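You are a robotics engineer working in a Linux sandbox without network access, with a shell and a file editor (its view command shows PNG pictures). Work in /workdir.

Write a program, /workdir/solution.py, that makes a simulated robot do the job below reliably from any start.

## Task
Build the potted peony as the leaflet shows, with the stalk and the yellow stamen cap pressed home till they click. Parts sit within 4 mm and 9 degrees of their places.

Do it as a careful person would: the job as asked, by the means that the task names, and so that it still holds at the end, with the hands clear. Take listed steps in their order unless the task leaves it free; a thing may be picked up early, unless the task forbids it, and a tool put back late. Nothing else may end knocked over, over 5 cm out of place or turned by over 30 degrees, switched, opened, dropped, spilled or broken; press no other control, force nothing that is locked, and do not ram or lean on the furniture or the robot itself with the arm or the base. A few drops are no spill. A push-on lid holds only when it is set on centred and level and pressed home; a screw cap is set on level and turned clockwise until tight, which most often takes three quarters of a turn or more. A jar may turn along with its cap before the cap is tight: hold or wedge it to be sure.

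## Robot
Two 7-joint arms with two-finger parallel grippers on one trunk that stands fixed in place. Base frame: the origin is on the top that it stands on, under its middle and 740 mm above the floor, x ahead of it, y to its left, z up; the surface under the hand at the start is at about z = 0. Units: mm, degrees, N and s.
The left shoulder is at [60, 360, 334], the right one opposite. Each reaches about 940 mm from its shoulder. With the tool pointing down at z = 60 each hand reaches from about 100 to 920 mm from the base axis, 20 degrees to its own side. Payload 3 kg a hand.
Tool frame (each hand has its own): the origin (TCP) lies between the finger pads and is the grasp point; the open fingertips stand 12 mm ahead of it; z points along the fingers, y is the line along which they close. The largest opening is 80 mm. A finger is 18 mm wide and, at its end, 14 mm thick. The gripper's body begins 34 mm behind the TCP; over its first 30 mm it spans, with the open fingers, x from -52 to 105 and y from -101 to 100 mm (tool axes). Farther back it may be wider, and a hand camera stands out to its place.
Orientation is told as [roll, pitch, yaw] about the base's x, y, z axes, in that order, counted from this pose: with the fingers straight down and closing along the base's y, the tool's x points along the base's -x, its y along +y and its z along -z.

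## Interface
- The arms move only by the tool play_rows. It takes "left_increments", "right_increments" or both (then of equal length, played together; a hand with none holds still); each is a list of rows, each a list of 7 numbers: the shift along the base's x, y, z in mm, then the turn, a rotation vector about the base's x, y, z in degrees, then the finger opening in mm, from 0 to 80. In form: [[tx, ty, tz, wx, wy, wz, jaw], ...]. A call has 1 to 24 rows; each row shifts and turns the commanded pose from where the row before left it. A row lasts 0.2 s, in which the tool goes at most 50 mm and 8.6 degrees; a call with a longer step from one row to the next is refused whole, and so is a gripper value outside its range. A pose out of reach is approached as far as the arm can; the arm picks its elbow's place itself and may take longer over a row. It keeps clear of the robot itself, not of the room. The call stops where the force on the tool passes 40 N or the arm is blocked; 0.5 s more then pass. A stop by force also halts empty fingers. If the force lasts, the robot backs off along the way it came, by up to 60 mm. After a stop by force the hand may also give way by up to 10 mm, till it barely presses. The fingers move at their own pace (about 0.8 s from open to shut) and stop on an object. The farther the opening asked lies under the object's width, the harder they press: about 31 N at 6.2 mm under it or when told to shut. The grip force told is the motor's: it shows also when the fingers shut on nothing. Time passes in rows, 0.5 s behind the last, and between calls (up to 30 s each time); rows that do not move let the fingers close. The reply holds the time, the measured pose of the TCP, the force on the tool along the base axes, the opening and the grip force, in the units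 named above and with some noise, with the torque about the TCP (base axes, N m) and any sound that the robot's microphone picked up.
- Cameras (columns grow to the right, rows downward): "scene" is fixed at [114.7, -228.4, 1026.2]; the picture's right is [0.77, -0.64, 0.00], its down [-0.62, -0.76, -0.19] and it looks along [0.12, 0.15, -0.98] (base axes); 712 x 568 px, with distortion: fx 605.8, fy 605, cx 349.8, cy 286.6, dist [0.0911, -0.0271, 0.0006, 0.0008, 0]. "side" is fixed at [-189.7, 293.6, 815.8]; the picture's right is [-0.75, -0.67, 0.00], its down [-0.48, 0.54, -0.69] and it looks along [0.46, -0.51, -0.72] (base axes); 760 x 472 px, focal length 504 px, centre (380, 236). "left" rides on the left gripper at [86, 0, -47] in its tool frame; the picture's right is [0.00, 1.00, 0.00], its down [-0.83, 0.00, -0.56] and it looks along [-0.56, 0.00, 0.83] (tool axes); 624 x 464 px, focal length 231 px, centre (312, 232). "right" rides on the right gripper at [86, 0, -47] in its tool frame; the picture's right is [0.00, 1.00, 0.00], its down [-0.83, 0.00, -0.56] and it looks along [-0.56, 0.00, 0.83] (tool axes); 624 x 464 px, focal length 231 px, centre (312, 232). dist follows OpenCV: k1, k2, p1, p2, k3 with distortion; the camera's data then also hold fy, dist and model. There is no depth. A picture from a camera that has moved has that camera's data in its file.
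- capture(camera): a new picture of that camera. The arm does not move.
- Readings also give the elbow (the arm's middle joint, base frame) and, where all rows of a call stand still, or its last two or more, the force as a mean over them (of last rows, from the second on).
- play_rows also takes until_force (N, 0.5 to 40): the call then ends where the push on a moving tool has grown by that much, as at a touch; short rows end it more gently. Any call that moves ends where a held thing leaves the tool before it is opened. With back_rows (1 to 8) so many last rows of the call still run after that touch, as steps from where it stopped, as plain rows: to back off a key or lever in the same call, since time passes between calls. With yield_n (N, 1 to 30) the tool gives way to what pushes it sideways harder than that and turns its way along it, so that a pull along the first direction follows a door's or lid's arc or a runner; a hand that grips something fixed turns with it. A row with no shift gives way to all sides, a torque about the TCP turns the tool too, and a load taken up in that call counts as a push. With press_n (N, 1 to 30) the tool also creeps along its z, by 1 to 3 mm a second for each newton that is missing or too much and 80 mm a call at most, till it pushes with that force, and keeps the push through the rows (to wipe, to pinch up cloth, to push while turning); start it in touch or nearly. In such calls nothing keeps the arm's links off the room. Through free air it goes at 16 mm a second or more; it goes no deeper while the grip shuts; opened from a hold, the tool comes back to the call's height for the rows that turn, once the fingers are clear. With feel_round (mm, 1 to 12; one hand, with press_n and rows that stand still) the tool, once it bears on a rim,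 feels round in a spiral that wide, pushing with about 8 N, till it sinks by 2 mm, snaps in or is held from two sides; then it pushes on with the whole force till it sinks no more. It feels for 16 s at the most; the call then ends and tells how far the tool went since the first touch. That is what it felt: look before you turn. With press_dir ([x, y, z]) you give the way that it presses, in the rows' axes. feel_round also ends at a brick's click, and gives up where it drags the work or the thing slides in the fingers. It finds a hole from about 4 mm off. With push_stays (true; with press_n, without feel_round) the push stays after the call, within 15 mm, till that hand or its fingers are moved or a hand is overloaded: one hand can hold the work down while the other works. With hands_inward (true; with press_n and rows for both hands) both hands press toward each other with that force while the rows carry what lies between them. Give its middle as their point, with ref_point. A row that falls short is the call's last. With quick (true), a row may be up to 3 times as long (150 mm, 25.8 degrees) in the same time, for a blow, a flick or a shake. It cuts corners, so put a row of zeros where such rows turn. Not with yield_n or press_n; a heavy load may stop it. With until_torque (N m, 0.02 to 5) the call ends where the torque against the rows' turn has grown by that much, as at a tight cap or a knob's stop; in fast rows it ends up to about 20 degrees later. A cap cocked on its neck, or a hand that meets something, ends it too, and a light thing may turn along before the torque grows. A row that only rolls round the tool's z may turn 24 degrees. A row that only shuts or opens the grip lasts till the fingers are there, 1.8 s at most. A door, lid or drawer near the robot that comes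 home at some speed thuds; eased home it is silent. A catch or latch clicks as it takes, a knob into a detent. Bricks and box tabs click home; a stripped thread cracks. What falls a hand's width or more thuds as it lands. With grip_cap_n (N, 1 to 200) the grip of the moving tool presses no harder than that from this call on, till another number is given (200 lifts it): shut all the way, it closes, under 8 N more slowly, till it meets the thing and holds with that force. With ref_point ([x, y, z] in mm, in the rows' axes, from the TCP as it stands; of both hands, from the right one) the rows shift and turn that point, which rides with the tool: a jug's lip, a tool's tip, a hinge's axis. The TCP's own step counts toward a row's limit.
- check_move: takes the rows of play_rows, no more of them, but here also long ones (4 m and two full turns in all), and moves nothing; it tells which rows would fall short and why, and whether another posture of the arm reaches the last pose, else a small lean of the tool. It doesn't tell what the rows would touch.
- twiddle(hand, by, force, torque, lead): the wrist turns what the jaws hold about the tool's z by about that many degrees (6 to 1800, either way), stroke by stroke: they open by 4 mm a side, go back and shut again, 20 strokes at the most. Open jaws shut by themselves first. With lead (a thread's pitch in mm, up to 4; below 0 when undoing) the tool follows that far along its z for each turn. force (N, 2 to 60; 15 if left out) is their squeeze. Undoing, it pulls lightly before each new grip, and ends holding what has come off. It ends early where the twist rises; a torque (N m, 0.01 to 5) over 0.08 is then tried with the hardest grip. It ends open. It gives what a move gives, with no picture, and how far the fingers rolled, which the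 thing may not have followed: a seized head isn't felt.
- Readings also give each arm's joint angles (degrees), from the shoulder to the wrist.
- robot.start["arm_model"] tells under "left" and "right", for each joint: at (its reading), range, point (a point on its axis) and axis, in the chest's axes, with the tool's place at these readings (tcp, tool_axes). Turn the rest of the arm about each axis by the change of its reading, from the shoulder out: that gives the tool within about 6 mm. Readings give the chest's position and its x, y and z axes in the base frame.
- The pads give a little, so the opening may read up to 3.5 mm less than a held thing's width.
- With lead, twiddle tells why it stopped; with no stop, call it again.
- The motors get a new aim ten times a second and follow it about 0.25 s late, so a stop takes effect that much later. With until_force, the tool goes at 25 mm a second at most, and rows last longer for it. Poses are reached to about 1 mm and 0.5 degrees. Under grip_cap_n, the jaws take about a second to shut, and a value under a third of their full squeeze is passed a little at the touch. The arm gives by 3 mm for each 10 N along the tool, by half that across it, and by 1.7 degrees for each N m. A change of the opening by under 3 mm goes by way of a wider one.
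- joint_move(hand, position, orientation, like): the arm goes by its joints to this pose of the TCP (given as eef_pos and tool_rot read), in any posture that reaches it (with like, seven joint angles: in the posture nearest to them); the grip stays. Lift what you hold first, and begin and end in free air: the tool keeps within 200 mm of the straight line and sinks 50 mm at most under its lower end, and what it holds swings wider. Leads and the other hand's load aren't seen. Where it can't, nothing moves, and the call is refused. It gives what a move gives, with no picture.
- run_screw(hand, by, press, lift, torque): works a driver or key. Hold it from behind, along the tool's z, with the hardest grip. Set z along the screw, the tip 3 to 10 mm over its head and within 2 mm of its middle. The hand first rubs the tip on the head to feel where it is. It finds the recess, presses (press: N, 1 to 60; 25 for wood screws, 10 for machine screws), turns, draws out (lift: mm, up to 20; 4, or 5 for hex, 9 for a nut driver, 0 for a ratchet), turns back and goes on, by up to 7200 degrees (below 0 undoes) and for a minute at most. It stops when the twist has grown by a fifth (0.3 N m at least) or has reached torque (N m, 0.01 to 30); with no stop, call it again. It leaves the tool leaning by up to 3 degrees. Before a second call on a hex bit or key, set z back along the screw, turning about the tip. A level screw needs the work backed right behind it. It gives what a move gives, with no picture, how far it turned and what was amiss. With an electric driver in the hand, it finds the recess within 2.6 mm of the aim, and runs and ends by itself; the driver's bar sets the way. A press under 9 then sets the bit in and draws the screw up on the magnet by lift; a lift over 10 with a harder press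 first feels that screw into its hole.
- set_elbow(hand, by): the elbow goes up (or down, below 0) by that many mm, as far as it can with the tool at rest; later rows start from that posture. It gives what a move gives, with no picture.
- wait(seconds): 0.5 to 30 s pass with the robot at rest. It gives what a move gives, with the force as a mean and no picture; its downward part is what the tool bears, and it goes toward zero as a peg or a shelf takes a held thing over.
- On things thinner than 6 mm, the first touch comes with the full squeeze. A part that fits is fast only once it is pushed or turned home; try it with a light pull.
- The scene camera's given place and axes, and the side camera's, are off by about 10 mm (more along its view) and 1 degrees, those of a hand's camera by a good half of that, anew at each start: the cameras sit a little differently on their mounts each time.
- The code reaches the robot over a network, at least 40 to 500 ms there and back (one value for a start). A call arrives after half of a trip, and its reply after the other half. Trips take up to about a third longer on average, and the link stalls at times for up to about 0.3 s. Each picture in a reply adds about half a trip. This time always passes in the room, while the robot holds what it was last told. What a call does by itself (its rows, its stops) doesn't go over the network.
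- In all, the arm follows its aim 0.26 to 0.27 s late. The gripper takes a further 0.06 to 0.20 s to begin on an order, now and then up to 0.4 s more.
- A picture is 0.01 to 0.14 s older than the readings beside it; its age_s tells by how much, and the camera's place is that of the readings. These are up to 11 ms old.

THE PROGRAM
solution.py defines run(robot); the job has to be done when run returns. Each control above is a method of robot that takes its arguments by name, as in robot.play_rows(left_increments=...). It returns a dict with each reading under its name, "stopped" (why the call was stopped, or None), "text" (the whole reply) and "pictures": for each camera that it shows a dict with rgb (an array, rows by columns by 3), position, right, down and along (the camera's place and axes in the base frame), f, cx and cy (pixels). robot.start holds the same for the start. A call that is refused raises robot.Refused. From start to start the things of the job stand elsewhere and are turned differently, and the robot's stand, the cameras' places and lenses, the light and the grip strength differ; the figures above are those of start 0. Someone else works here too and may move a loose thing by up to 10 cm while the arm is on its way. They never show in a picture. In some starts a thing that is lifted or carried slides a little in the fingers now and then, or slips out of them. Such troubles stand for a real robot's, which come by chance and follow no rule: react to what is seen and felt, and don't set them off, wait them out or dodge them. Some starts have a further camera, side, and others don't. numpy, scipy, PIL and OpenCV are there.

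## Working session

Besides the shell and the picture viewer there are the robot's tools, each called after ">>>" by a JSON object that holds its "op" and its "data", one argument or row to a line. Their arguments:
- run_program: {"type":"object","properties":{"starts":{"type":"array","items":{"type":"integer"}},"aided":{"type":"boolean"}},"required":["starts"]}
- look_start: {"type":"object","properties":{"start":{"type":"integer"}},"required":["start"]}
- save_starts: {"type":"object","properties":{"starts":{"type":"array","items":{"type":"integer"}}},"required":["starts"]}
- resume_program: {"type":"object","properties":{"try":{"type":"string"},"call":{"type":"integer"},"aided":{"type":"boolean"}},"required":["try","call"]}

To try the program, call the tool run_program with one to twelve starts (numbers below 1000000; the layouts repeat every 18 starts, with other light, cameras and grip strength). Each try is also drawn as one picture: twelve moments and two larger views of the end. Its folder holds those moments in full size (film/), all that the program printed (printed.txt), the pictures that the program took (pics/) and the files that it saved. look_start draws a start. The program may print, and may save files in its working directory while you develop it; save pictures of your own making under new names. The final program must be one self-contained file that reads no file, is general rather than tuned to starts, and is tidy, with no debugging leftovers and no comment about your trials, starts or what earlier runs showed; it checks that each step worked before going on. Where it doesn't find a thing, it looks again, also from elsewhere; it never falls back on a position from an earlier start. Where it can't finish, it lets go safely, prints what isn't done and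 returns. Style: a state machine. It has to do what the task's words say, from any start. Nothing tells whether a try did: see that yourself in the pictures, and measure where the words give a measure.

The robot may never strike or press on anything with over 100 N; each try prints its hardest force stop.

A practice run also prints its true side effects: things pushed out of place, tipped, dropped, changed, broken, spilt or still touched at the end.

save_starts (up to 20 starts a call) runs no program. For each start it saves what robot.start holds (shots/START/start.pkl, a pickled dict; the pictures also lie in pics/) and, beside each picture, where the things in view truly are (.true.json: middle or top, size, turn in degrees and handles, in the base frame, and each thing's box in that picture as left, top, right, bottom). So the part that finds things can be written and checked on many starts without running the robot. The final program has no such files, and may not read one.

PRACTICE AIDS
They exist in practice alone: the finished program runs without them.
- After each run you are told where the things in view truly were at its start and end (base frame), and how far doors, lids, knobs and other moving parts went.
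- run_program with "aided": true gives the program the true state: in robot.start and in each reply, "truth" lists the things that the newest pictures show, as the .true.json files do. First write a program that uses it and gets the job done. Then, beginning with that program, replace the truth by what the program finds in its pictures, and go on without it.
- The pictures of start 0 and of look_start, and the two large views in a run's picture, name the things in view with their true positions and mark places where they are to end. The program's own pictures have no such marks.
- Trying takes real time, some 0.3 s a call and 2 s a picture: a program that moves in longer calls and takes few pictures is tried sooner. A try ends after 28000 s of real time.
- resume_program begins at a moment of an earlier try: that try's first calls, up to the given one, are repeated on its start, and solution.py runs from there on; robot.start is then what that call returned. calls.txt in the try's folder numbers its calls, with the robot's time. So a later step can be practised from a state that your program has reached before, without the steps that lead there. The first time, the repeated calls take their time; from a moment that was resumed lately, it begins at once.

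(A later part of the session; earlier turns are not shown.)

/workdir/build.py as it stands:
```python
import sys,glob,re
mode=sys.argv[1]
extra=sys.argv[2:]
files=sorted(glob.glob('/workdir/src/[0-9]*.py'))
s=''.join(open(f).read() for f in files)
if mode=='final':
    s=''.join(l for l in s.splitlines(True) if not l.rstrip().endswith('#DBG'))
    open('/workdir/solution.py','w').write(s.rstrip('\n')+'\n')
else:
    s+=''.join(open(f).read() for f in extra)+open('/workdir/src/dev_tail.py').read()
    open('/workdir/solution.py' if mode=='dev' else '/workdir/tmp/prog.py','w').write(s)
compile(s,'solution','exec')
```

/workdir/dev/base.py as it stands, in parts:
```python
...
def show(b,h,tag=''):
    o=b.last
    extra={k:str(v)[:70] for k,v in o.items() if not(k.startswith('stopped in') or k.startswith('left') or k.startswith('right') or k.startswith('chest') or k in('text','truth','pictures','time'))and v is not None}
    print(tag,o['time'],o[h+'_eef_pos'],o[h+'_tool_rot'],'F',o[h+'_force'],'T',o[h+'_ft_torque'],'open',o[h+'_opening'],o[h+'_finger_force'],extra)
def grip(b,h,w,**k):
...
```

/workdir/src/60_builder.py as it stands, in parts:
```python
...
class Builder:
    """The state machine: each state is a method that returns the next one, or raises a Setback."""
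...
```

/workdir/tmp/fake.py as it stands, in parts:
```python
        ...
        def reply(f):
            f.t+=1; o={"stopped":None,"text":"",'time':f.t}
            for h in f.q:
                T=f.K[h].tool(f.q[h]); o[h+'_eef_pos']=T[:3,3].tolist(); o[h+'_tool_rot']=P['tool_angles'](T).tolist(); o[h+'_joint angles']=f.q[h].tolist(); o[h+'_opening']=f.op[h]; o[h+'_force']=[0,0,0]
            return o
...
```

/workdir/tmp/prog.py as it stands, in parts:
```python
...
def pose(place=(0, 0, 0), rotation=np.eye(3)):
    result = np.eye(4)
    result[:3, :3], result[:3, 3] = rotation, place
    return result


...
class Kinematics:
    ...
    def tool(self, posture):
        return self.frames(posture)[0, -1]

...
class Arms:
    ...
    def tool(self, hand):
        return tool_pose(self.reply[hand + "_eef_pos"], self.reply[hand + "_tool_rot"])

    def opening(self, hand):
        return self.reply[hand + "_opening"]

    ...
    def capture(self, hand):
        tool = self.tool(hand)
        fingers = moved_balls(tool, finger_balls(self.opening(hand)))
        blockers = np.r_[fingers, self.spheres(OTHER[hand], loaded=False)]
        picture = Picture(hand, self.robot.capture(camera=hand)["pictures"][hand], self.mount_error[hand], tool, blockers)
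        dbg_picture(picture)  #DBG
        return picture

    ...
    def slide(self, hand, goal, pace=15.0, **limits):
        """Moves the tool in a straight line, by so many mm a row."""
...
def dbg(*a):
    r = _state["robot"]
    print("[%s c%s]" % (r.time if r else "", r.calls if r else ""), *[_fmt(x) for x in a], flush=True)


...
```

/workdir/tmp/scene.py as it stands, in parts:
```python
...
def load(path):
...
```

>>> {"op": "run_program", "data": {
  "starts": [48,54,58,69]
}}

```text
start 48: the program ran to its end; ended at 1239 s after 623 calls; force stops 1, the hardest at 40 N; side effects: none; picture: runs/028_start48/film.png
truly, at the start (base frame, mm): weighted pot middle [265.0, -97.0, 41.0], turned -169.0 degrees; large leaf spray middle [431.0, 80.0, 18.0], turned -90.0 degrees; stem sleeve middle [182.0, 55.0, 13.0], turned -170.0 degrees; small leaf spray middle [168.0, 172.0, 10.0], turned 58.0 degrees; stem sleeve middle [418.0, -90.0, 21.0], turned -113.0 degrees; calyx middle [293.0, 136.0, 15.0], turned -31.0 degrees; large petal ring middle [377.0, -251.0, 24.0], turned -76.0 degrees; medium petal ring middle [186.0, -341.0, 16.0], turned 88.0 degrees; small petal ring middle [208.0, -233.0, 16.0], turned 113.0 degrees; flower stalk middle [482.0, -351.0, 113.0], turned -90.0 degrees; stamen cap middle [434.0, -368.0, 18.0], turned -132.0 degrees; leaflet middle [626.0, -91.0, 133.0], turned -90.0 degrees; peony board middle [365.0, -100.0, 18.0], turned -90.0 degrees; teal t-shirt middle [493.0, -572.0, 26.0]; shirt basket middle [495.0, -580.0, 30.0], turned -90.0 degrees
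truly, at the end (base frame, mm): weighted pot middle [265.0, -97.0, 41.0], turned -169.0 degrees; large leaf spray middle [264.0, -112.0, 110.0], turned -98.0 degrees; stem sleeve middle [265.0, -98.0, 169.0], turned 81.0 degrees; small leaf spray middle [267.0, -85.0, 150.0], turned 83.0 degrees; stem sleeve middle [266.0, -97.0, 128.0], turned -67.0 degrees; calyx middle [263.0, -98.0, 189.0], turned -136.0 degrees; large petal ring middle [264.0, -98.0, 212.0], turned -152.0 degrees; medium petal ring middle [265.0, -97.0, 228.0], turned 131.0 degrees; small petal ring middle [265.0, -97.0, 241.0], turned 69.0 degrees; flower stalk middle [265.0, -97.0, 149.0], turned -45.0 degrees; stamen cap middle [265.0, -97.0, 255.0], turned -102.0 degrees; folded teal t-shirt middle [450.0, 315.0, 31.0], turned -89.0 degrees; folded teal t-shirt middle [460.0, 319.0, 10.0], turned -91.0 degrees; teal t-shirt middle [493.0, -572.0, 26.0]; shirt basket middle [495.0, -580.0, 30.0], turned -90.0 degrees
140), (59, 182)]
[1076.3 c539]   in hand [-0.84  1.76  0.14] tilt 6.08 tcp r,h 1.28 23.91 lean 38.23 was 37.59
[1076.3 c539]   plant [ 0.22 -0.13  0.48] [265.26 -97.13 254.05]
[1076.3 c539] thread ['small petal ring'] right s107 cpu 225
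[1088.4 c544]   threaded 13 13.36 [0.1, 0.4, 0.0] 54.00
[1088.4 c544] release ['small petal ring'] right s108 cpu 225
[1093.1 c547] check ['small petal ring'] right s109 cpu 225
[1108.9 c556]   fit [88, 89] [0.78 0.82] [69. 69.] [93.] [264.5 -97.6 227.2] z[0.003 0.029 1.   ]
[1108.9 c556]   seat [-0.79 -0.47 -1.37] 1.69 0.60
[1108.9 c556] next_part ['small petal ring'] right s110 cpu 227
[1108.9 c556] find ['stamen cap'] right s111 cpu 227
[1125.1 c564]   fit [90, 91] [0.99 0.9 ] [77. 78.] [ 99.  99.  99. 100.] [ 433.8 -368.     7.9] z[-0.007  0.005  1.   ]
[1125.1 c564]   bore 1.00
[1125.1 c564] pick ['stamen cap'] right s112 cpu 231
[1135.0 c568]   still at [0.81] [95] [ 0. -1.  0.]
[1144.5 c574]   shut 14.00 15 [ 0.7  -0.07 -0.6 ] 0.00
[1147.4 c576] deliver ['stamen cap'] right s113 cpu 233
[1147.4 c576] carry ['stamen cap'] right s114 cpu 233
[1151.3 c578] aim ['stamen cap'] right s115 cpu 233
[1168.0 c587]   fit [93, 94] [0.55 0.52] [42. 42.] [20.] [264.9 -97.2   8.2] z[0. 0. 1.]
[1168.0 c587]   fit [93, 94] [0.7  0.72] [53. 51.] [42. 42. 42. 41.] [265.  -98.5 317.7] z[-0.018  0.096  0.995]
[1168.0 c587]   eyes [(117, 138), (57, 139)]
[1168.0 c587]   in hand [ 0.25  0.11 -1.66] tilt 0.04 tcp r,h 0.18 21.35 lean 0.04 was 0.00
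[1168.0 c587]   plant [-0.28 -0.05  0.14] [264.97 -97.18 254.19]
[1168.0 c587] thread ['stamen cap'] right s116 cpu 237
[1179.7 c592]   threaded 7 6.44 [0.4, 0.8, 0.2] 14.00
[1179.7 c592] release ['stamen cap'] right s117 cpu 237
[1183.9 c595] check ['stamen cap'] right s118 cpu 237
[1197.3 c604]   fit [95, 96] [0.63 0.83] [80. 80.] [72.] [265.1 -97.5 246.6] z[-0.01   0.023  1.   ]
[1197.3 c604]   seat [ 0.09 -0.35  1.94] 1.46 0.46
[1197.3 c604] press_home ['stamen cap'] right s119 cpu 238
[1214.2 c611] heard snap
[1214.2 c611]   pressed [-1.17  0.98 10.51] [-0.6, -0.6, 1.5]
[1216.6 c612]   pressed [ 0.33  1.18 10.41] [0.1, 0.1, 1.6]
[1218.5 c613] check ['stamen cap'] right s120 cpu 239
[1234.9 c622]   fit [97, 98] [0.81 0.81] [79. 79.] [76.] [265.2 -97.3 245.5] z[-0.015  0.023  1.   ]
[1234.9 c622]   seat [ 0.18 -0.1   0.78] 1.56 0.43
[1234.9 c622] next_part ['stamen cap'] right s121 cpu 240
[1234.9 c622] finish [] right s122 cpu 240
The peony is built.
[1239.0 c623] cpu 237.67 pictures 98 MB 306

start 54: the program ran to its end; ended at 1471 s after 715 calls; force stops 0; side effects: none; picture: runs/028_start54/film.png
truly, at the start (base frame, mm): weighted pot middle [264.0, -161.0, 41.0], turned 142.0 degrees; large leaf spray middle [381.0, 130.0, 18.0], turned -90.0 degrees; stem sleeve middle [365.0, -173.0, 21.0], turned -142.0 degrees; small leaf spray middle [242.0, 156.0, 18.0], turned -91.0 degrees; stem sleeve middle [157.0, 55.0, 6.0], turned -86.0 degrees; calyx middle [252.0, 51.0, 15.0], turned 56.0 degrees; large petal ring middle [296.0, -317.0, 24.0], turned -4.0 degrees; medium petal ring middle [112.0, -34.0, 16.0], turned 174.0 degrees; small petal ring middle [81.0, -156.0, 14.0], turned 63.0 degrees; flower stalk middle [429.0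, -299.0, 113.0], turned -90.0 degrees; stamen cap middle [159.0, 138.0, 8.0], turned -90.0 degrees; leaflet middle [575.0, -50.0, 133.0], turned -90.0 degrees; teal t-shirt middle [443.0, -522.0, 26.0]; shirt basket middle [445.0, -530.0, 30.0], turned -90.0 degrees; peony board middle [315.0, -50.0, 18.0], turned -90.0 degrees
truly, at the end (base frame, mm): weighted pot middle [265.0, -160.0, 41.0], turned 141.0 degrees; large leaf spray middle [267.0, -175.0, 110.0], turned -89.0 degrees; stem sleeve middle [266.0, -160.0, 128.0], turned -127.0 degrees; small leaf spray middle [265.0, -148.0, 150.0], turned 90.0 degrees; stem sleeve middle [265.0, -161.0, 169.0], turned -127.0 degrees; calyx middle [263.0, -159.0, 189.0], turned 135.0 degrees; large petal ring middle [266.0, -161.0, 212.0], turned -19.0 degrees; medium petal ring middle [265.0, -161.0, 228.0], turned 131.0 degrees; small petal ring middle [402.0, 255.0, 15.0], turned -67.0 degrees; flower stalk middle [265.0, -160.0, 149.0], turned -30.0 degrees; stamen cap middle [109.0, 238.0, 8.0], turned -62.0 degrees; folded teal t-shirt middle [400.0, 373.0, 31.0], turned -88.0 degrees; folded teal t-shirt middle [410.0, 372.0, 10.0], turned -91.0 degrees; teal t-shirt middle [443.0, -522.0, 26.0]; shirt basket middle [445.0, -530.0, 30.0], turned -90.0 degrees
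.549]
[1420.5 c693]   fit [114, 115] [1.09 1.01] [57. 57.] [123.  81. 123.  81.] [401.9 239.3  39.7] z[-0.015  0.498 -0.867]
[1420.5 c693] pick ['small petal ring'] left s122 cpu 261
[1434.0 c698]   still at [0.78] [117] [0. 0. 0.]
[1446.2 c703] STOPPED play_rows stopped in row 7 (left hand): the held thing left the tool; the comman [([402.3, 240.2, 39.1], 0.0)] None
[1447.3 c704]   shut 0.00 14.80 [  0.     6.49 -10.1 ] 29.87
small petal ring: the fingers did not shut on it
[1448.6 c705] recover ['small petal ring'] left s123 cpu 262
[1451.8 c707] find ['small petal ring'] left s124 cpu 262
[1462.4 c713]   fit [117, 118] [1.02 1.  ] [69. 69.] [36. 39. 36. 37.] [401.9 254.1  13.3] z[0.017 0.055 0.998]
[1462.4 c713]   fit [117, 118] [1.12 1.04] [57. 57.] [143. 142. 142. 143.] [402.1 254.9  29.4] z[-0.023  0.018 -1.   ]
[1462.4 c713] pick ['small petal ring'] left s125 cpu 266
[1470.9 c715] make_room ['small petal ring'] right s126 cpu 267
small petal ring: neither hand can get at it
[1470.9 c715] recover ['small petal ring'] left s127 cpu 267
[1470.9 c715] find ['small petal ring'] left s128 cpu 267
small petal ring: no free way for the arm
[1470.9 c715] recover ['small petal ring'] right s129 cpu 267
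[1470.9 c715] find ['small petal ring'] right s130 cpu 267
small petal ring: no free way for the arm
[1470.9 c715] recover ['small petal ring'] right s131 cpu 267
[1470.9 c715] find ['small petal ring'] right s132 cpu 267
small petal ring: no free way for the arm
[1470.9 c715] recover ['small petal ring'] right s133 cpu 267
[1470.9 c715] find ['small petal ring'] right s134 cpu 267
small petal ring: no free way for the arm
[1470.9 c715] recover ['small petal ring'] left s135 cpu 267
[1470.9 c715] find ['small petal ring'] left s136 cpu 267
small petal ring: no free way for the arm
[1470.9 c715] recover ['small petal ring'] left s137 cpu 267
[1470.9 c715] find ['small petal ring'] left s138 cpu 267
small petal ring: no free way for the arm
[1470.9 c715] recover ['small petal ring'] left s139 cpu 267
[1470.9 c715] find ['small petal ring'] left s140 cpu 267
small petal ring: no free way for the arm
[1470.9 c715] recover ['small petal ring'] right s141 cpu 268
[1470.9 c715] find ['small petal ring'] right s142 cpu 268
small petal ring: no free way for the arm
[1470.9 c715] recover ['small petal ring'] right s143 cpu 268
[1470.9 c715] finish ['small petal ring'] right s144 cpu 268
Not done: small petal ring, stamen cap
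[1470.9 c715] cpu 265.15 pictures 118 MB 305

start 58: the program ran to its end; ended at 1195 s after 683 calls; force stops 0; side effects: none; picture: runs/028_start58/film.png
truly, at the start (base frame, mm): weighted pot middle [314.0, 43.0, 41.0], turned -54.0 degrees; large leaf spray middle [381.0, 230.0, 18.0], turned -90.0 degrees; stem sleeve middle [109.0, -12.0, 13.0], turned -145.0 degrees; small leaf spray middle [60.0, 201.0, 10.0], turned -119.0 degrees; stem sleeve middle [261.0, 196.0, 21.0], turned -99.0 degrees; calyx middle [188.0, 138.0, 15.0], turned -24.0 degrees; large petal ring middle [345.0, -155.0, 24.0], turned -174.0 degrees; medium petal ring middle [207.0, -163.0, 24.0], turned -35.0 degrees; small petal ring middle [176.0, 21.0, 22.0], turned 127.0 degrees; flower stalk middle [432.0, -201.0, 113.0], turned -90.0 degrees; stamen cap middle [346.0, -73.0, 18.0], turned -45.0 degrees; leaflet middle [575.0, 50.0, 133.0], turned -90.0 degrees; teal t-shirt middle [443.0, -422.0, 26.0]; shirt basket middle [445.0, -430.0, 30.0], turned -90.0 degrees; folded teal t-shirt middle [400.0, 465.0, 31.0], turned -89.0 degrees
truly, at the end (base frame, mm): weighted pot middle [314.0, 43.0, 41.0], turned -54.0 degrees; large leaf spray middle [319.0, 29.0, 110.0], turned -74.0 degrees; stem sleeve middle [314.0, 44.0, 169.0], turned 142.0 degrees; small leaf spray middle [311.0, 55.0, 150.0], turned 106.0 degrees; stem sleeve middle [315.0, 43.0, 128.0], turned -33.0 degrees; calyx middle [315.0, 45.0, 189.0], turned 64.0 degrees; large petal ring middle [314.0, 43.0, 212.0], turned 71.0 degrees; medium petal ring middle [315.0, 43.0, 228.0], turned 165.0 degrees; small petal ring middle [315.0, 43.0, 241.0], turned 165.0 degrees;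 flower stalk middle [314.0, 43.0, 149.0], turned -60.0 degrees; stamen cap middle [314.0, 43.0, 255.0], turned -12.0 degrees; teal t-shirt middle [443.0, -422.0, 26.0]; folded teal t-shirt middle [400.0, 465.0, 31.0], turned -89.0 degrees; shirt basket middle [445.0, -430.0, 30.0], turned -90.0 degrees; folded teal t-shirt middle [410.0, 469.0, 10.0], turned -91.0 degrees
0.16  0.65 -0.54] [313.68  43.59 253.41]
[1058.4 c595] thread ['small petal ring'] left s105 cpu 258
[1068.9 c600]   threaded 13 12.00 [0.0, -0.3, -0.3] 52.30
[1068.9 c600] release ['small petal ring'] left s106 cpu 258
[1072.3 c603] check ['small petal ring'] left s107 cpu 259
[1083.7 c612]   fit [97, 98] [0.81 0.79] [69. 69.] [89.] [313.4  43.5 227.6] z[-0.017 -0.053  0.998]
[1083.7 c612]   seat [-0.26 -0.1  -0.28] 3.20 0.03
[1083.7 c612] next_part ['small petal ring'] left s108 cpu 260
[1083.7 c612] find ['stamen cap'] left s109 cpu 260
[1093.7 c619]   fit [99, 100] [0.91 0.93] [77. 78.] [99. 99. 99. 99.] [345.8 -72.9   7.7] z[-0.006 -0.005  1.   ]
[1093.7 c619]   bore 1.09
[1093.7 c619] pick ['stamen cap'] right s110 cpu 265
[1105.3 c624]   still at [0.68] [95] [0. 0. 0.]
[1112.9 c630]   shut 14.10 15 [ 1.05 -0.9   0.6 ] 12.00
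[1115.4 c632] deliver ['stamen cap'] right s111 cpu 266
[1115.4 c632] carry ['stamen cap'] right s112 cpu 266
[1120.8 c635] aim ['stamen cap'] right s113 cpu 267
[1129.2 c642]   fit [102, 103] [0.45 0.56] [42. 42.] [17.] [313.9  42.7   8.5] z[-0. -0.  1.]
[1129.2 c642]   fit [102, 103] [0.59 0.77] [48. 45.] [35. 35. 36. 40.] [313.   43.  316.6] z[0.102 0.087 0.991]
[1129.2 c642]   eyes [(101, 134), (39, 132)]
[1129.2 c642]   in hand [-0.18  0.31 -1.23] tilt 0.09 tcp r,h 0.29 21.76 lean 12.06 was 12.00
[1129.2 c642]   plant [ 0.21 -1.02  1.13] [313.9   42.58 254.54]
[1129.2 c642] thread ['stamen cap'] right s114 cpu 270
[1138.8 c647]   threaded 5 5.79 [-1.1, 0.0, -0.1] 14.10
[1138.8 c647] release ['stamen cap'] right s115 cpu 270
[1142.5 c650] check ['stamen cap'] right s116 cpu 270
[1149.7 c654] joints off left [-16.73  -0.8   27.27 144.47  50.67  91.55  77.  ] [ 19.23  -0.1  -19.27   0.23   0.03  -0.25   0.2 ]
[1155.0 c660]   fit [104, 105] [0.74 0.66] [80. 80.] [58.] [313.8  43.2 246.5] z[-0.016 -0.009  1.   ]
[1155.0 c660]   seat [-0.1   0.65  1.43] 1.06 0.09
[1155.0 c660] press_home ['stamen cap'] right s117 cpu 272
[1173.9 c670] heard snap
[1173.9 c670]   pressed [ 0.   -0.18 10.06] [-1.2, 0.1, 1.5]
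[1175.7 c671]   pressed [ 0.    1.12 10.16] [0.2, -3.9, 22.5]
[1177.3 c672] check ['stamen cap'] right s118 cpu 272
[1189.7 c681]   fit [106, 107] [0.71 0.7 ] [79. 80.] [59.] [314.6  43.4 245.5] z[-0.047 -0.015  0.999]
[1189.7 c681]   seat [0.68 0.8  0.46] 2.83 0.09
[1189.7 c681] next_part ['stamen cap'] right s119 cpu 273
[1189.7 c681] finish [] right s120 cpu 273
The peony is built.
[1194.8 c683] cpu 271.87 pictures 107 MB 323

start 69: the program ran to its end; ended at 1607 s after 817 calls; force stops 0; side effects: none; picture: runs/028_start69/film.png
truly, at the start (base frame, mm): weighted pot middle [297.0, -67.0, 41.0], turned -173.0 degrees; large leaf spray middle [431.0, 180.0, 18.0], turned -90.0 degrees; stem sleeve middle [408.0, 99.0, 21.0], turned -78.0 degrees; small leaf spray middle [248.0, 279.0, 13.0], turned -104.0 degrees; stem sleeve middle [443.0, 275.0, 21.0], turned 169.0 degrees; calyx middle [279.0, 139.0, 15.0], turned 32.0 degrees; large petal ring middle [435.0, -140.0, 24.0], turned -90.0 degrees; medium petal ring middle [274.0, -194.0, 24.0], turned 97.0 degrees; small petal ring middle [233.0, -325.0, 14.0], turned 98.0 degrees; flower stalk middle [481.0, -251.0, 113.0], turned -90.0 degrees; stamen cap middle [201.0, -41.0, 8.0], turned -70.0 degrees; teal t-shirt middle [493.0, -472.0, 26.0]; shirt basket middle [495.0, -480.0, 30.0], turned -90.0 degrees; leaflet middle [625.0, 0.0, 133.0], turned -90.0 degrees
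truly, at the end (base frame, mm): weighted pot middle [297.0, -67.0, 41.0], turned -173.0 degrees; large leaf spray middle [286.0, -57.0, 110.0], turned 135.0 degrees; stem sleeve middle [297.0, -67.0, 169.0], turned -81.0 degrees; small leaf spray middle [300.0, -56.0, 150.0], turned 74.0 degrees; stem sleeve middle [298.0, -67.0, 128.0], turned -150.0 degrees; calyx middle [296.0, -65.0, 189.0], turned 123.0 degrees; large petal ring middle [298.0, -67.0, 212.0], turned -12.0 degrees; medium petal ring middle [296.0, -68.0, 228.0], turned 52.0 degrees; small petal ring middle [297.0, -67.0, 241.0], turned -23.0 degrees; flower stalk middle [297.0, -67.0, 149.0], turned -45.0 degrees; stamen cap middle [297.0, -67.0, 255.0], turned 36.0 degrees; folded teal t-shirt middle [450.0, 415.0, 31.0], turned -89.0 degrees; teal t-shirt middle [493.0, -472.0, 26.0]; folded teal t-shirt middle [460.0, 420.0, 10.0], turned -91.0 degrees; shirt basket middle [495.0, -480.0, 30.0], turned -90.0 degrees
.1, 152.6], 0.0)] None
stamen cap: the right arm was stopped on its way: stopped (right hand): the held thing left the tool; the commanded pose is now the measured one
[1439.0 c719] recover ['stamen cap'] right s142 cpu 284
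[1440.3 c720] find ['stamen cap'] right s143 cpu 284
[1440.3 c720] survey ['stamen cap'] right s144 cpu 284
[1457.6 c730] joints off left [  4.99  -2.21  -0.29 122.47  16.04  88.85  25.  ] [-16.19   0.01  15.89  -0.17   0.56   0.35  -0.5 ]
[1482.2 c749]   spot yellow 8 0.94 [ 358. -248.]
[1482.2 c749] find ['stamen cap'] right s145 cpu 289
[1497.9 c757]   fit [119, 120] [0.98 1.  ] [78. 78.] [108. 108. 108. 108.] [ 357.7 -247.4    8. ] z[-0.005 -0.001  1.   ]
[1497.9 c757]   bore 0.95
[1497.9 c757] pick ['stamen cap'] right s146 cpu 293
[1507.2 c761]   still at [0.86] [95] [0. 0. 0.]
[1516.2 c767]   shut 14.50 15 [-1.42  0.19  0.2 ] 0.00
[1519.1 c769] deliver ['stamen cap'] right s147 cpu 295
[1519.1 c769] carry ['stamen cap'] right s148 cpu 295
[1519.1 c770] refused right [  -8.   21.   36.  140.  150.  -25. -111.] [  7.  -7.  31. 144.  83.  20. -82.]
[1527.3 c774] aim ['stamen cap'] right s149 cpu 295
[1536.7 c781]   fit [122, 123] [0.53 0.52] [42. 42.] [19.] [296.6 -67.9   8.5] z[-0.  0.  1.]
[1536.7 c781]   fit [122, 123] [0.66 0.74] [52. 46.] [34. 33. 34. 35.] [297.4 -66.9 317.5] z[0.025 0.108 0.994]
[1536.7 c781]   eyes [(80, 138), (40, 172)]
[1536.7 c781]   in hand [-1.58 -0.26 -1.61] tilt 0.05 tcp r,h 1.72 21.39 lean 0.05 was 0.00
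[1536.7 c781]   plant [-0.3  -0.55  0.26] [296.55 -67.86 254.48]
[1536.7 c781] thread ['stamen cap'] right s150 cpu 298
[1548.2 c786]   threaded 7 6.67 [-0.5, 1.8, 0.0] 14.50
[1549.2 c787] release ['stamen cap'] right s151 cpu 298
[1553.5 c790] check ['stamen cap'] right s152 cpu 298
[1566.0 c798]   fit [124, 125] [0.76 0.8 ] [80. 79.] [70.] [296.4 -68.  246.6] z[0.005 0.016 1.   ]
[1566.0 c798]   seat [-0.18 -0.12  1.65] 0.98 -0.06
[1566.0 c798] press_home ['stamen cap'] right s153 cpu 299
[1581.9 c805] heard snap
[1581.9 c805]   pressed [-0.55  0.26 10.22] [-0.1, 0.1, 0.8]
[1583.9 c806]   pressed [ 0.55  0.96 10.02] [-2.3, -1.2, 19.6]
[1585.8 c807] check ['stamen cap'] right s154 cpu 300
[1601.1 c816]   fit [126, 127] [0.75 0.65] [79. 80.] [54.] [296.7 -67.5 245.3] z[-0.008  0.016  1.   ]
[1601.1 c816]   seat [0.14 0.41 0.32] 1.00 -0.09
[1601.1 c816] next_part ['stamen cap'] right s155 cpu 301
[1601.1 c816] finish [] right s156 cpu 301
The peony is built.
[1607.0 c817] cpu 299.27 pictures 127 MB 305
```

```bash
cd /workdir; for d in runs/028_*; do echo == $d; grep -E '^[^[]|pushed|make_room|STOPPED|beware|thud' $d/printed.txt | cut -c1-170 | uniq -c | head -20; done; grep -B12 -A8 "STOPPED" runs/028_start48/printed.txt | cut -c1-190
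```

```text
== runs/028_start48
      1 large leaf spray: it is not where it was seen
      1 [324.5 c155] heard thud
      1 [407.3 c201] heard thud
      1 large petal ring: it did not go on
      1 [904.8 c454] STOPPED play_rows stopped in row 2 (left hand): the force on the tool passed its limit a [([204.0, -310.0, 37.9], 11.4)] None
      1 medium petal ring: the left hand was stopped as it drew back
      1 small petal ring: it is not where it was seen
      1 The peony is built.
== runs/028_start54
      1 [377.6 c179] heard thud
      1 [467.5 c227] heard thud
      1 upper sleeve: no free way for the arm
      1 [1015.9 c480] heard thud
      1 [1016.9 c481] STOPPED joint_move stopped (right hand): the held thing left the tool; the commanded pose [([268.4, 81.7, 259.1], 0.1)] None
      1 medium petal ring: the right arm was stopped on its way: stopped (right hand): the held thing left the tool; the commanded pose is now the measured one
      1 [1121.4 c537] STOPPED joint_move stopped (left hand): the held thing left the tool; the commanded pose  [([491.9, 71.0, 244.5], 0.0)] None
      1 medium petal ring: the left arm was stopped on its way: stopped (left hand): the held thing left the tool; the commanded pose is now the measured one
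      1 [1352.0 c652] heard thud
      1 [1352.0 c652] STOPPED joint_move stopped (right hand): the held thing left the tool; the commanded pose [([297.6, -12.4, 361.3], 0.0)] None
      1 small petal ring: the right arm was stopped on its way: stopped (right hand): the held thing left the tool; the commanded pose is now the measured one
      1 [1446.2 c703] STOPPED play_rows stopped in row 7 (left hand): the held thing left the tool; the comman [([402.3, 240.2, 39.1], 0.0)] None
      1 small petal ring: the fingers did not shut on it
      1 [1470.9 c715] make_room ['small petal ring'] right s126 cpu 267
      1 small petal ring: neither hand can get at it
      8 small petal ring: no free way for the arm
      1 Not done: small petal ring, stamen cap
== runs/028_start58
      1 large leaf spray: it has moved
      1 large leaf spray: it is not where it was seen
      1 [377.6 c209] heard thud
      1 [478.9 c266] heard thud
      1 [536.3 c297]   beware left 314.57
      1 The peony is built.
== runs/028_start69
      1 [352.0 c175] heard thud
      1 medium petal ring: the hand has no room to thread it
      1 stamen cap: the hand has no room to thread it
      1 [1114.0 c580] STOPPED play_rows stopped in row 2 (right hand): the held thing left the tool; the comma [([346.0, -246.4, 79.7], 0.1)] None
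      1 stamen cap: it has swung in the fingers
      1 [1439.0 c719] STOPPED joint_move stopped (right hand): the held thing left the tool; the commanded pose [([473.0, -174.1, 152.6], 0.0)] None
      1 stamen cap: the right arm was stopped on its way: stopped (right hand): the held thing left the tool; the commanded pose is now the measured one
      1 The peony is built.
[843.2 c419] release ['large petal ring'] right s87 cpu 189
[847.6 c422] check ['large petal ring'] right s88 cpu 189
[860.4 c430]   fit [72, 73] [0.62 0.59] [69. 69.] [44.] [265.  -98.1 195.5] z[0.012 0.026 1.   ]
[860.4 c430]   seat [ 0.11 -0.89 -0.77] 1.65 0.42
[860.4 c430] next_part ['large petal ring'] right s89 cpu 190
[860.4 c430] find ['medium petal ring'] right s90 cpu 190
[872.2 c437]   fit [74, 75] [1.08 0.98] [69. 69.] [159. 159. 158. 159.] [ 185.3 -339.6   -0.7] z[0.018 0.006 1.   ]
[872.2 c437]   fit [74, 75] [0.03 0.78] [57. 57.] [-8. -5. -7.  6.] [ 186.6 -348.1   29.3] z[-0.25  -0.003 -0.968]
[872.2 c437] pick ['medium petal ring'] right s91 cpu 194
[882.8 c441] refused left [ -7. -18. -32. 143.  46.  96.  -4.] [-12.  -1. -64. 141.  92. 121.  -6.]
[895.3 c448]   still at [0.74] [169] [ 0. -1.  0.]
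[903.6 c453]   shut 12.40 11 [ 0.11 -1.55  3.9 ] 35.05
[904.8 c454] STOPPED play_rows stopped in row 2 (left hand): the force on the tool passed its limit a [([204.0, -310.0, 37.9], 11.4)] None
medium petal ring: the left hand was stopped as it drew back
[904.8 c454] recover ['medium petal ring'] left s92 cpu 195
[906.6 c455] deliver ['medium petal ring'] left s93 cpu 195
[906.6 c455] carry ['medium petal ring'] left s94 cpu 195
[913.2 c458] aim ['medium petal ring'] left s95 cpu 196
[923.2 c465]   fit [77, 78] [0.98 0.95] [82. 82.] [108.] [265.  -97.3   7.6] z[0.    0.001 1.   ]
[923.2 c465]   fit [77, 78] [0.94 1.  ] [69. 69.] [96. 99. 94. 98.] [ 265.9 -101.2  318.7] z[0.018 0.061 0.998]
[923.2 c465]   eyes [(-78, 121), (0, 122)]
```

```bash
cd /workdir; sed -n "/ find \['small petal/,/1470.9/p" runs/028_start54/printed.txt | cut -c1-170
```

```text
[1269.7 c615] find ['small petal ring'] left s114 cpu 234
[1300.8 c630]   fit [103, 104] [1.06 1.05] [69. 69.] [186. 187. 186. 186.] [  80.5 -154.9    0.1] z[-0.005 -0.001  1.   ]
[1300.8 c630]   fit [103, 104] [0.24 0.87] [57. 57.] [21. 22. 19. 21.] [  86.4 -159.6   30.5] z[ 0.052 -0.132 -0.99 ]
[1300.8 c630] pick ['small petal ring'] right s115 cpu 243
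[1324.5 c638]   still at [0.8] [189] [0. 0. 0.]
[1334.9 c644]   shut 53.70 53.50 [0.47 0.57 0.6 ] 12.00
[1337.9 c646] deliver ['small petal ring'] right s116 cpu 247
[1337.9 c646] carry ['small petal ring'] right s117 cpu 247
[1344.7 c649] refused right [ 43.  28.  29. 112. 141. -24. -34.] [ 32.  -8.  24. 132.  77.  29. -17.]
[1352.0 c652] heard thud
[1352.0 c652] STOPPED joint_move stopped (right hand): the held thing left the tool; the commanded pose [([297.6, -12.4, 361.3], 0.0)] None
[1352.0 c652] joints off right [ 20.42 -43.42  19.12 152.48  13.73  81.86  -0.65] [  3.38  16.82   2.58 -12.18  18.17 -14.46  -0.45]
small petal ring: the right arm was stopped on its way: stopped (right hand): the held thing left the tool; the commanded pose is now the measured one
[1352.0 c652] recover ['small petal ring'] right s118 cpu 250
[1353.7 c653] find ['small petal ring'] right s119 cpu 250
[1353.7 c653] survey ['small petal ring'] right s120 cpu 250
[1396.4 c683]   spot pink 27.75 0.45 [400. 240.]
[1396.4 c683]   spot yellow 8 0.99 [112. 232.]
[1396.4 c683] find ['small petal ring'] right s121 cpu 256
[1420.5 c693]   fit [114, 115] [0.68 0.2 ] [69. 69.] [-17. -52. -65. -28.] [409.3 254.9  20.4] z[-0.263 -0.794  0.549]
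[1420.5 c693]   fit [114, 115] [1.09 1.01] [57. 57.] [123.  81. 123.  81.] [401.9 239.3  39.7] z[-0.015  0.498 -0.867]
[1420.5 c693] pick ['small petal ring'] left s122 cpu 261
[1434.0 c698]   still at [0.78] [117] [0. 0. 0.]
[1446.2 c703] STOPPED play_rows stopped in row 7 (left hand): the held thing left the tool; the comman [([402.3, 240.2, 39.1], 0.0)] None
[1447.3 c704]   shut 0.00 14.80 [  0.     6.49 -10.1 ] 29.87
small petal ring: the fingers did not shut on it
[1448.6 c705] recover ['small petal ring'] left s123 cpu 262
[1451.8 c707] find ['small petal ring'] left s124 cpu 262
[1462.4 c713]   fit [117, 118] [1.02 1.  ] [69. 69.] [36. 39. 36. 37.] [401.9 254.1  13.3] z[0.017 0.055 0.998]
[1462.4 c713]   fit [117, 118] [1.12 1.04] [57. 57.] [143. 142. 142. 143.] [402.1 254.9  29.4] z[-0.023  0.018 -1.   ]
[1462.4 c713] pick ['small petal ring'] left s125 cpu 266
[1470.9 c715] make_room ['small petal ring'] right s126 cpu 267
[1470.9 c715] find ['small petal ring'] left s128 cpu 267
small petal ring: no free way for the arm
[1470.9 c715] recover ['small petal ring'] right s129 cpu 267
[1470.9 c715] find ['small petal ring'] right s130 cpu 267
small petal ring: no free way for the arm
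[1470.9 c715] recover ['small petal ring'] right s131 cpu 267
[1470.9 c715] find ['small petal ring'] right s132 cpu 267
small petal ring: no free way for the arm
[1470.9 c715] recover ['small petal ring'] right s133 cpu 267
[1470.9 c715] find ['small petal ring'] right s134 cpu 267
small petal ring: no free way for the arm
[1470.9 c715] recover ['small petal ring'] left s135 cpu 267
[1470.9 c715] find ['small petal ring'] left s136 cpu 267
small petal ring: no free way for the arm
[1470.9 c715] recover ['small petal ring'] left s137 cpu 267
[1470.9 c715] find ['small petal ring'] left s138 cpu 267
small petal ring: no free way for the arm
[1470.9 c715] recover ['small petal ring'] left s139 cpu 267
[1470.9 c715] find ['small petal ring'] left s140 cpu 267
small petal ring: no free way for the arm
[1470.9 c715] recover ['small petal ring'] right s141 cpu 268
[1470.9 c715] find ['small petal ring'] right s142 cpu 268
small petal ring: no free way for the arm
[1470.9 c715] recover ['small petal ring'] right s143 cpu 268
```

View /workdir/runs/028_start54/film.png

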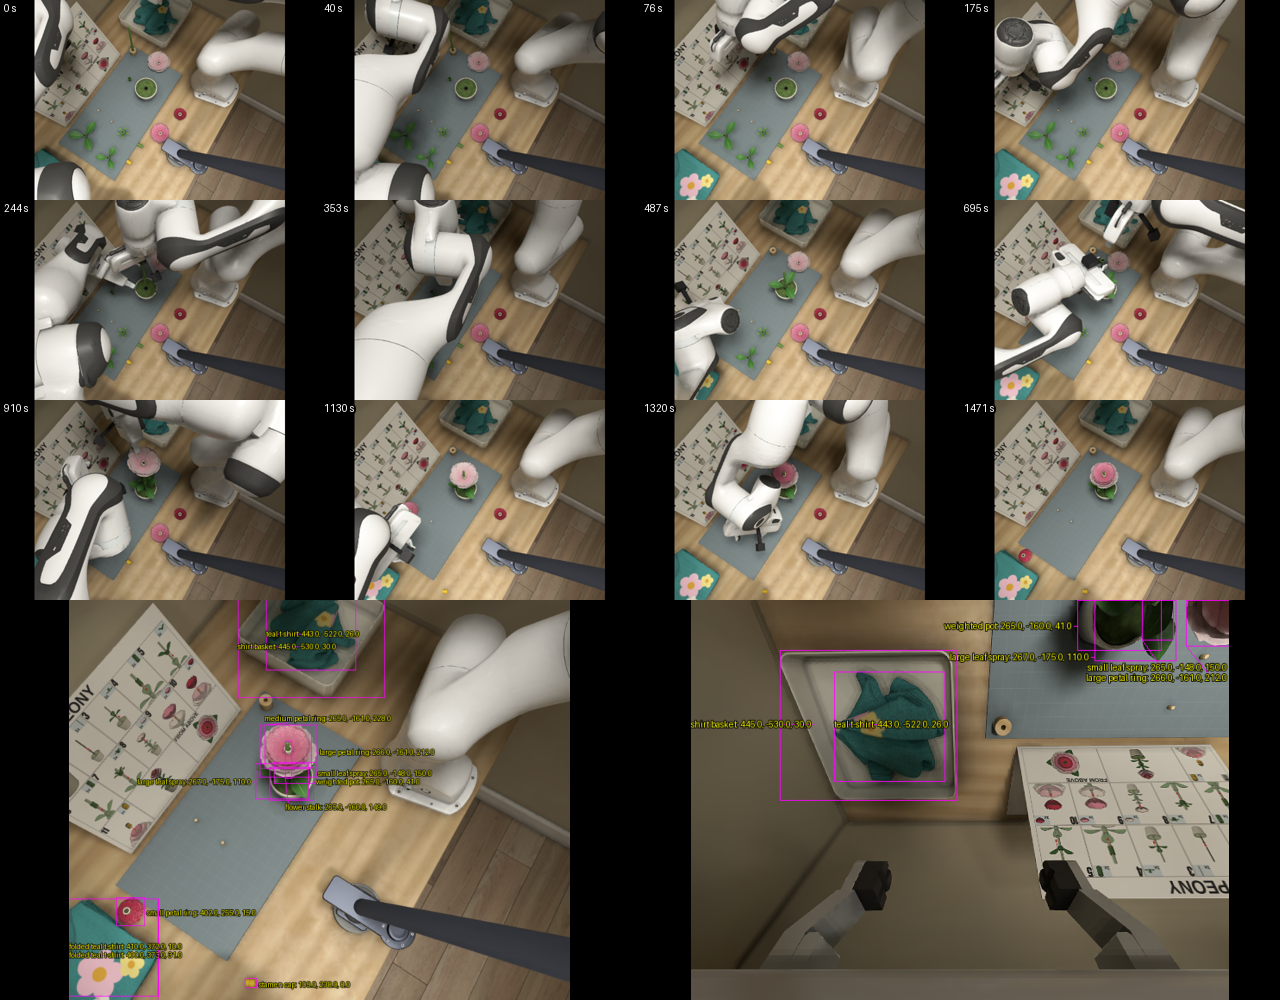

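```bash
cd /workdir; cat > tmp/w2.py <<'EOF'
import json,glob,numpy as np
np.set_printoptions(suppress=True,precision=0,linewidth=200)
for s in range(18):
    tr=[]
    for g in sorted(glob.glob(f'/workdir/shots/{s}/pics/*.true.json')):
        t=json.load(open(g))
        for x in (t if isinstance(t,list) else t['things']):
            if not any(y['name']==x['name'] and y['centre']==x['centre'] for y in tr): tr.append(x)
    m=np.array([t for t in tr if t['name']=='leaflet'][0]['centre'])-[260,0,0]; m[2]=0
    if s in (0,1,5,11):
      for t in tr:
        if 'shirt' in t['name'] or t['name'] in('leaflet',): print(s,m[:2],t['name'],np.array(t['centre'])-m,{k:v for k,v in t.items() if k not in('name','centre','box','pixels')})
EOF
python3 tmp/w2.py | cut -c1-260; cat src/dev_probe.py
cat > src/dev_why.py <<'EOF'


class Why(Builder):
    def get_bearings(self):
        Builder.get_bearings(self)
        self.todo = self.todo[1:]
        self.early = ["medium petal ring"]
        self.stays_in_reach = lambda places: False
        arms = self.arms
        rows, shut = arms.rows, arms.shut
        def report(tag, hand):
            dbg("  ", tag, arms.tool(hand), arms.reply[hand + "_force"], arms.reply[hand + "_ft_torque"], arms.opening(hand))
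        def shut2(hand, grip):
            report("before", hand); shut(hand, grip); report("after", hand); arms.capture(hand)
            for _ in range(6):
                arms.slide(hand, arms.tool(hand) @ pose(-3 * Z), 3); report("back", hand)
            arms.capture(hand)
        arms.shut = shut2
        return self.find

    def next_part(self):
        return self.finish

    def recover(self):
        return Builder.recover(self) if self.setbacks < 2 else self.finish


def run(robot):
    Why(robot).run()
EOF
python3 build.py dev src/dev_why.py
```

```text
0 [315. -50.] leaflet [260.   0. 133.] {'size': [420.0, 193.0, 265.0], 'yaw': -90.0, 'tilt': 0, 'foot_top_z': [0.0, 265.0]}
0 [315. -50.] teal t-shirt [ 128. -472.   26.] {'corners': [[363.0, -463.0, 14.0], [436.0, -636.0, 24.0], [549.0, -593.0, 19.0], [525.0, -445.0, 6.0]], 'top_z': 74.0}
0 [315. -50.] shirt basket [ 130. -480.   30.] {'size': [270.0, 270.0, 60.0], 'yaw': -90.0, 'tilt': 0, 'foot_top_z': [0.0, 60.0]}
1 [315.  50.] leaflet [260.   0. 133.] {'size': [420.0, 193.0, 265.0], 'yaw': -90.0, 'tilt': 0, 'foot_top_z': [0.0, 265.0]}
1 [315.  50.] folded teal t-shirt [ 85. 415.  31.] {'size': [189.0, 229.0, 21.0], 'yaw': -89.0, 'tilt': 0, 'foot_top_z': [21.0, 42.0]}
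1 [315.  50.] folded teal t-shirt [ 95. 419.  10.] {'size': [189.0, 229.0, 21.0], 'yaw': -91.0, 'tilt': 0, 'foot_top_z': [-2.0, 22.0]}
1 [315.  50.] teal t-shirt [ 128. -472.   26.] {'corners': [[363.0, -363.0, 14.0], [436.0, -537.0, 24.0], [548.0, -493.0, 19.0], [525.0, -345.0, 6.0]], 'top_z': 74.0}
5 [368.  10.] leaflet [260.   0. 133.] {'size': [420.0, 193.0, 265.0], 'yaw': -90.0, 'tilt': 0, 'foot_top_z': [0.0, 265.0]}
5 [368.  10.] folded teal t-shirt [ 82. 405.  31.] {'size': [189.0, 229.0, 21.0], 'yaw': -89.0, 'tilt': 0, 'foot_top_z': [21.0, 42.0]}
5 [368.  10.] folded teal t-shirt [ 92. 410.  10.] {'size': [189.0, 229.0, 21.0], 'yaw': -91.0, 'tilt': 0, 'foot_top_z': [-2.0, 22.0]}
5 [368.  10.] teal t-shirt [ 125. -482.   26.] {'corners': [[413.0, -413.0, 14.0], [486.0, -586.0, 24.0], [599.0, -543.0, 19.0], [575.0, -395.0, 6.0]], 'top_z': 74.0}
5 [368.  10.] shirt basket [ 127. -490.   30.] {'size': [270.0, 270.0, 60.0], 'yaw': -90.0, 'tilt': 0, 'foot_top_z': [0.0, 60.0]}
11 [365.   0.] leaflet [260.   0. 133.] {'size': [420.0, 193.0, 265.0], 'yaw': -90.0, 'tilt': 0, 'foot_top_z': [0.0, 265.0]}
11 [365.   0.] teal t-shirt [ 128. -472.   26.] {'corners': [[413.0, -413.0, 14.0], [486.0, -586.0, 24.0], [599.0, -543.0, 19.0], [575.0, -395.0, 6.0]], 'top_z': 74.0}
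11 [365.   0.] shirt basket [ 130. -480.   30.] {'size': [270.0, 270.0, 60.0], 'yaw': -90.0, 'tilt': 0, 'foot_top_z': [0.0, 60.0]}
11 [365.   0.] folded teal t-shirt [ 85. 415.  31.] {'size': [189.0, 229.0, 21.0], 'yaw': -89.0, 'tilt': 0, 'foot_top_z': [21.0, 42.0]}


def probe_flip(robot, names):
    b = Builder(robot); arms = b.arms
    b.get_bearings(); b.find(); b.todo.pop(0)
    b.stays_in_reach = lambda p: False
    def steps(state, until):
        for _ in range(16):
            if state is None or state.__name__ in until: return state
            try:
                dbg_state(b, state); was, state = state.__name__, state()
                if was == "find" and state.__name__ == "next_part": state = b.pick
            except Setback as e:
                print(b.name, e); state = b.recover; b.setbacks = min(b.setbacks, 2)
    for name in names:
      try:
        b.early = [name]; b.setbacks = 0; kind = b.kind
        if steps(b.find, ["deliver", "finish", "next_part"]).__name__ != "deliver": continue
        giver, taker = b.hand, OTHER[b.hand]; arms.park(taker)
        places = [(c + h / 2 + (180 - abs(t)) / 2, pose(s + h * Z) @ turn(Z, float(a)) @ turn(Y, float(t)) @ turn(Z, az - azimuth_of(b.grip.held[:3, 3])))
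                  for c, s in b.free_spots()[:8] for a in range(0, 360, 30) for h in (55, 70, 100, 130, 160) for t in (-110, -125, -140, -155, 110, 125, 140, 155) for az in (0., 90.)]
        o = arms.travel(giver, arms.ranked(giver, [Option(c, [p @ b.grip.held], detail=p) for c, p in places]))
        dbg("drop from", o.detail)
        b.let_go(); arms.set_jaws(giver, 80); arms.rest(giver, 3); b.remember(name, pose((*o.detail[:2, 3], 8)), 15)
        dbg("now overturned")
        b.setbacks = 0
        steps(b.find, ["next_part", "finish"])
        if b.grip: b.put_down(b.puttings())
      except Setback as e:
        print("probe", name, e)
        if b.grip and not b.holds_part(): b.let_go()
        if b.grip: return


def run(robot):
    x = np.dot([t for t in robot.truth if t["name"] == "leaflet"][0]["centre"], [1, 10, 0])
    probe_flip(robot, MODES[min(MODES, key=lambda k: abs(k - x))])


MODES = {728: ["large petal ring", "medium petal ring"], 252: ["calyx", "stamen cap", "lower sleeve"], 625: ["small petal ring", "large leaf spray"], 1625: ["medium petal ring", "small petal ring"]}
```

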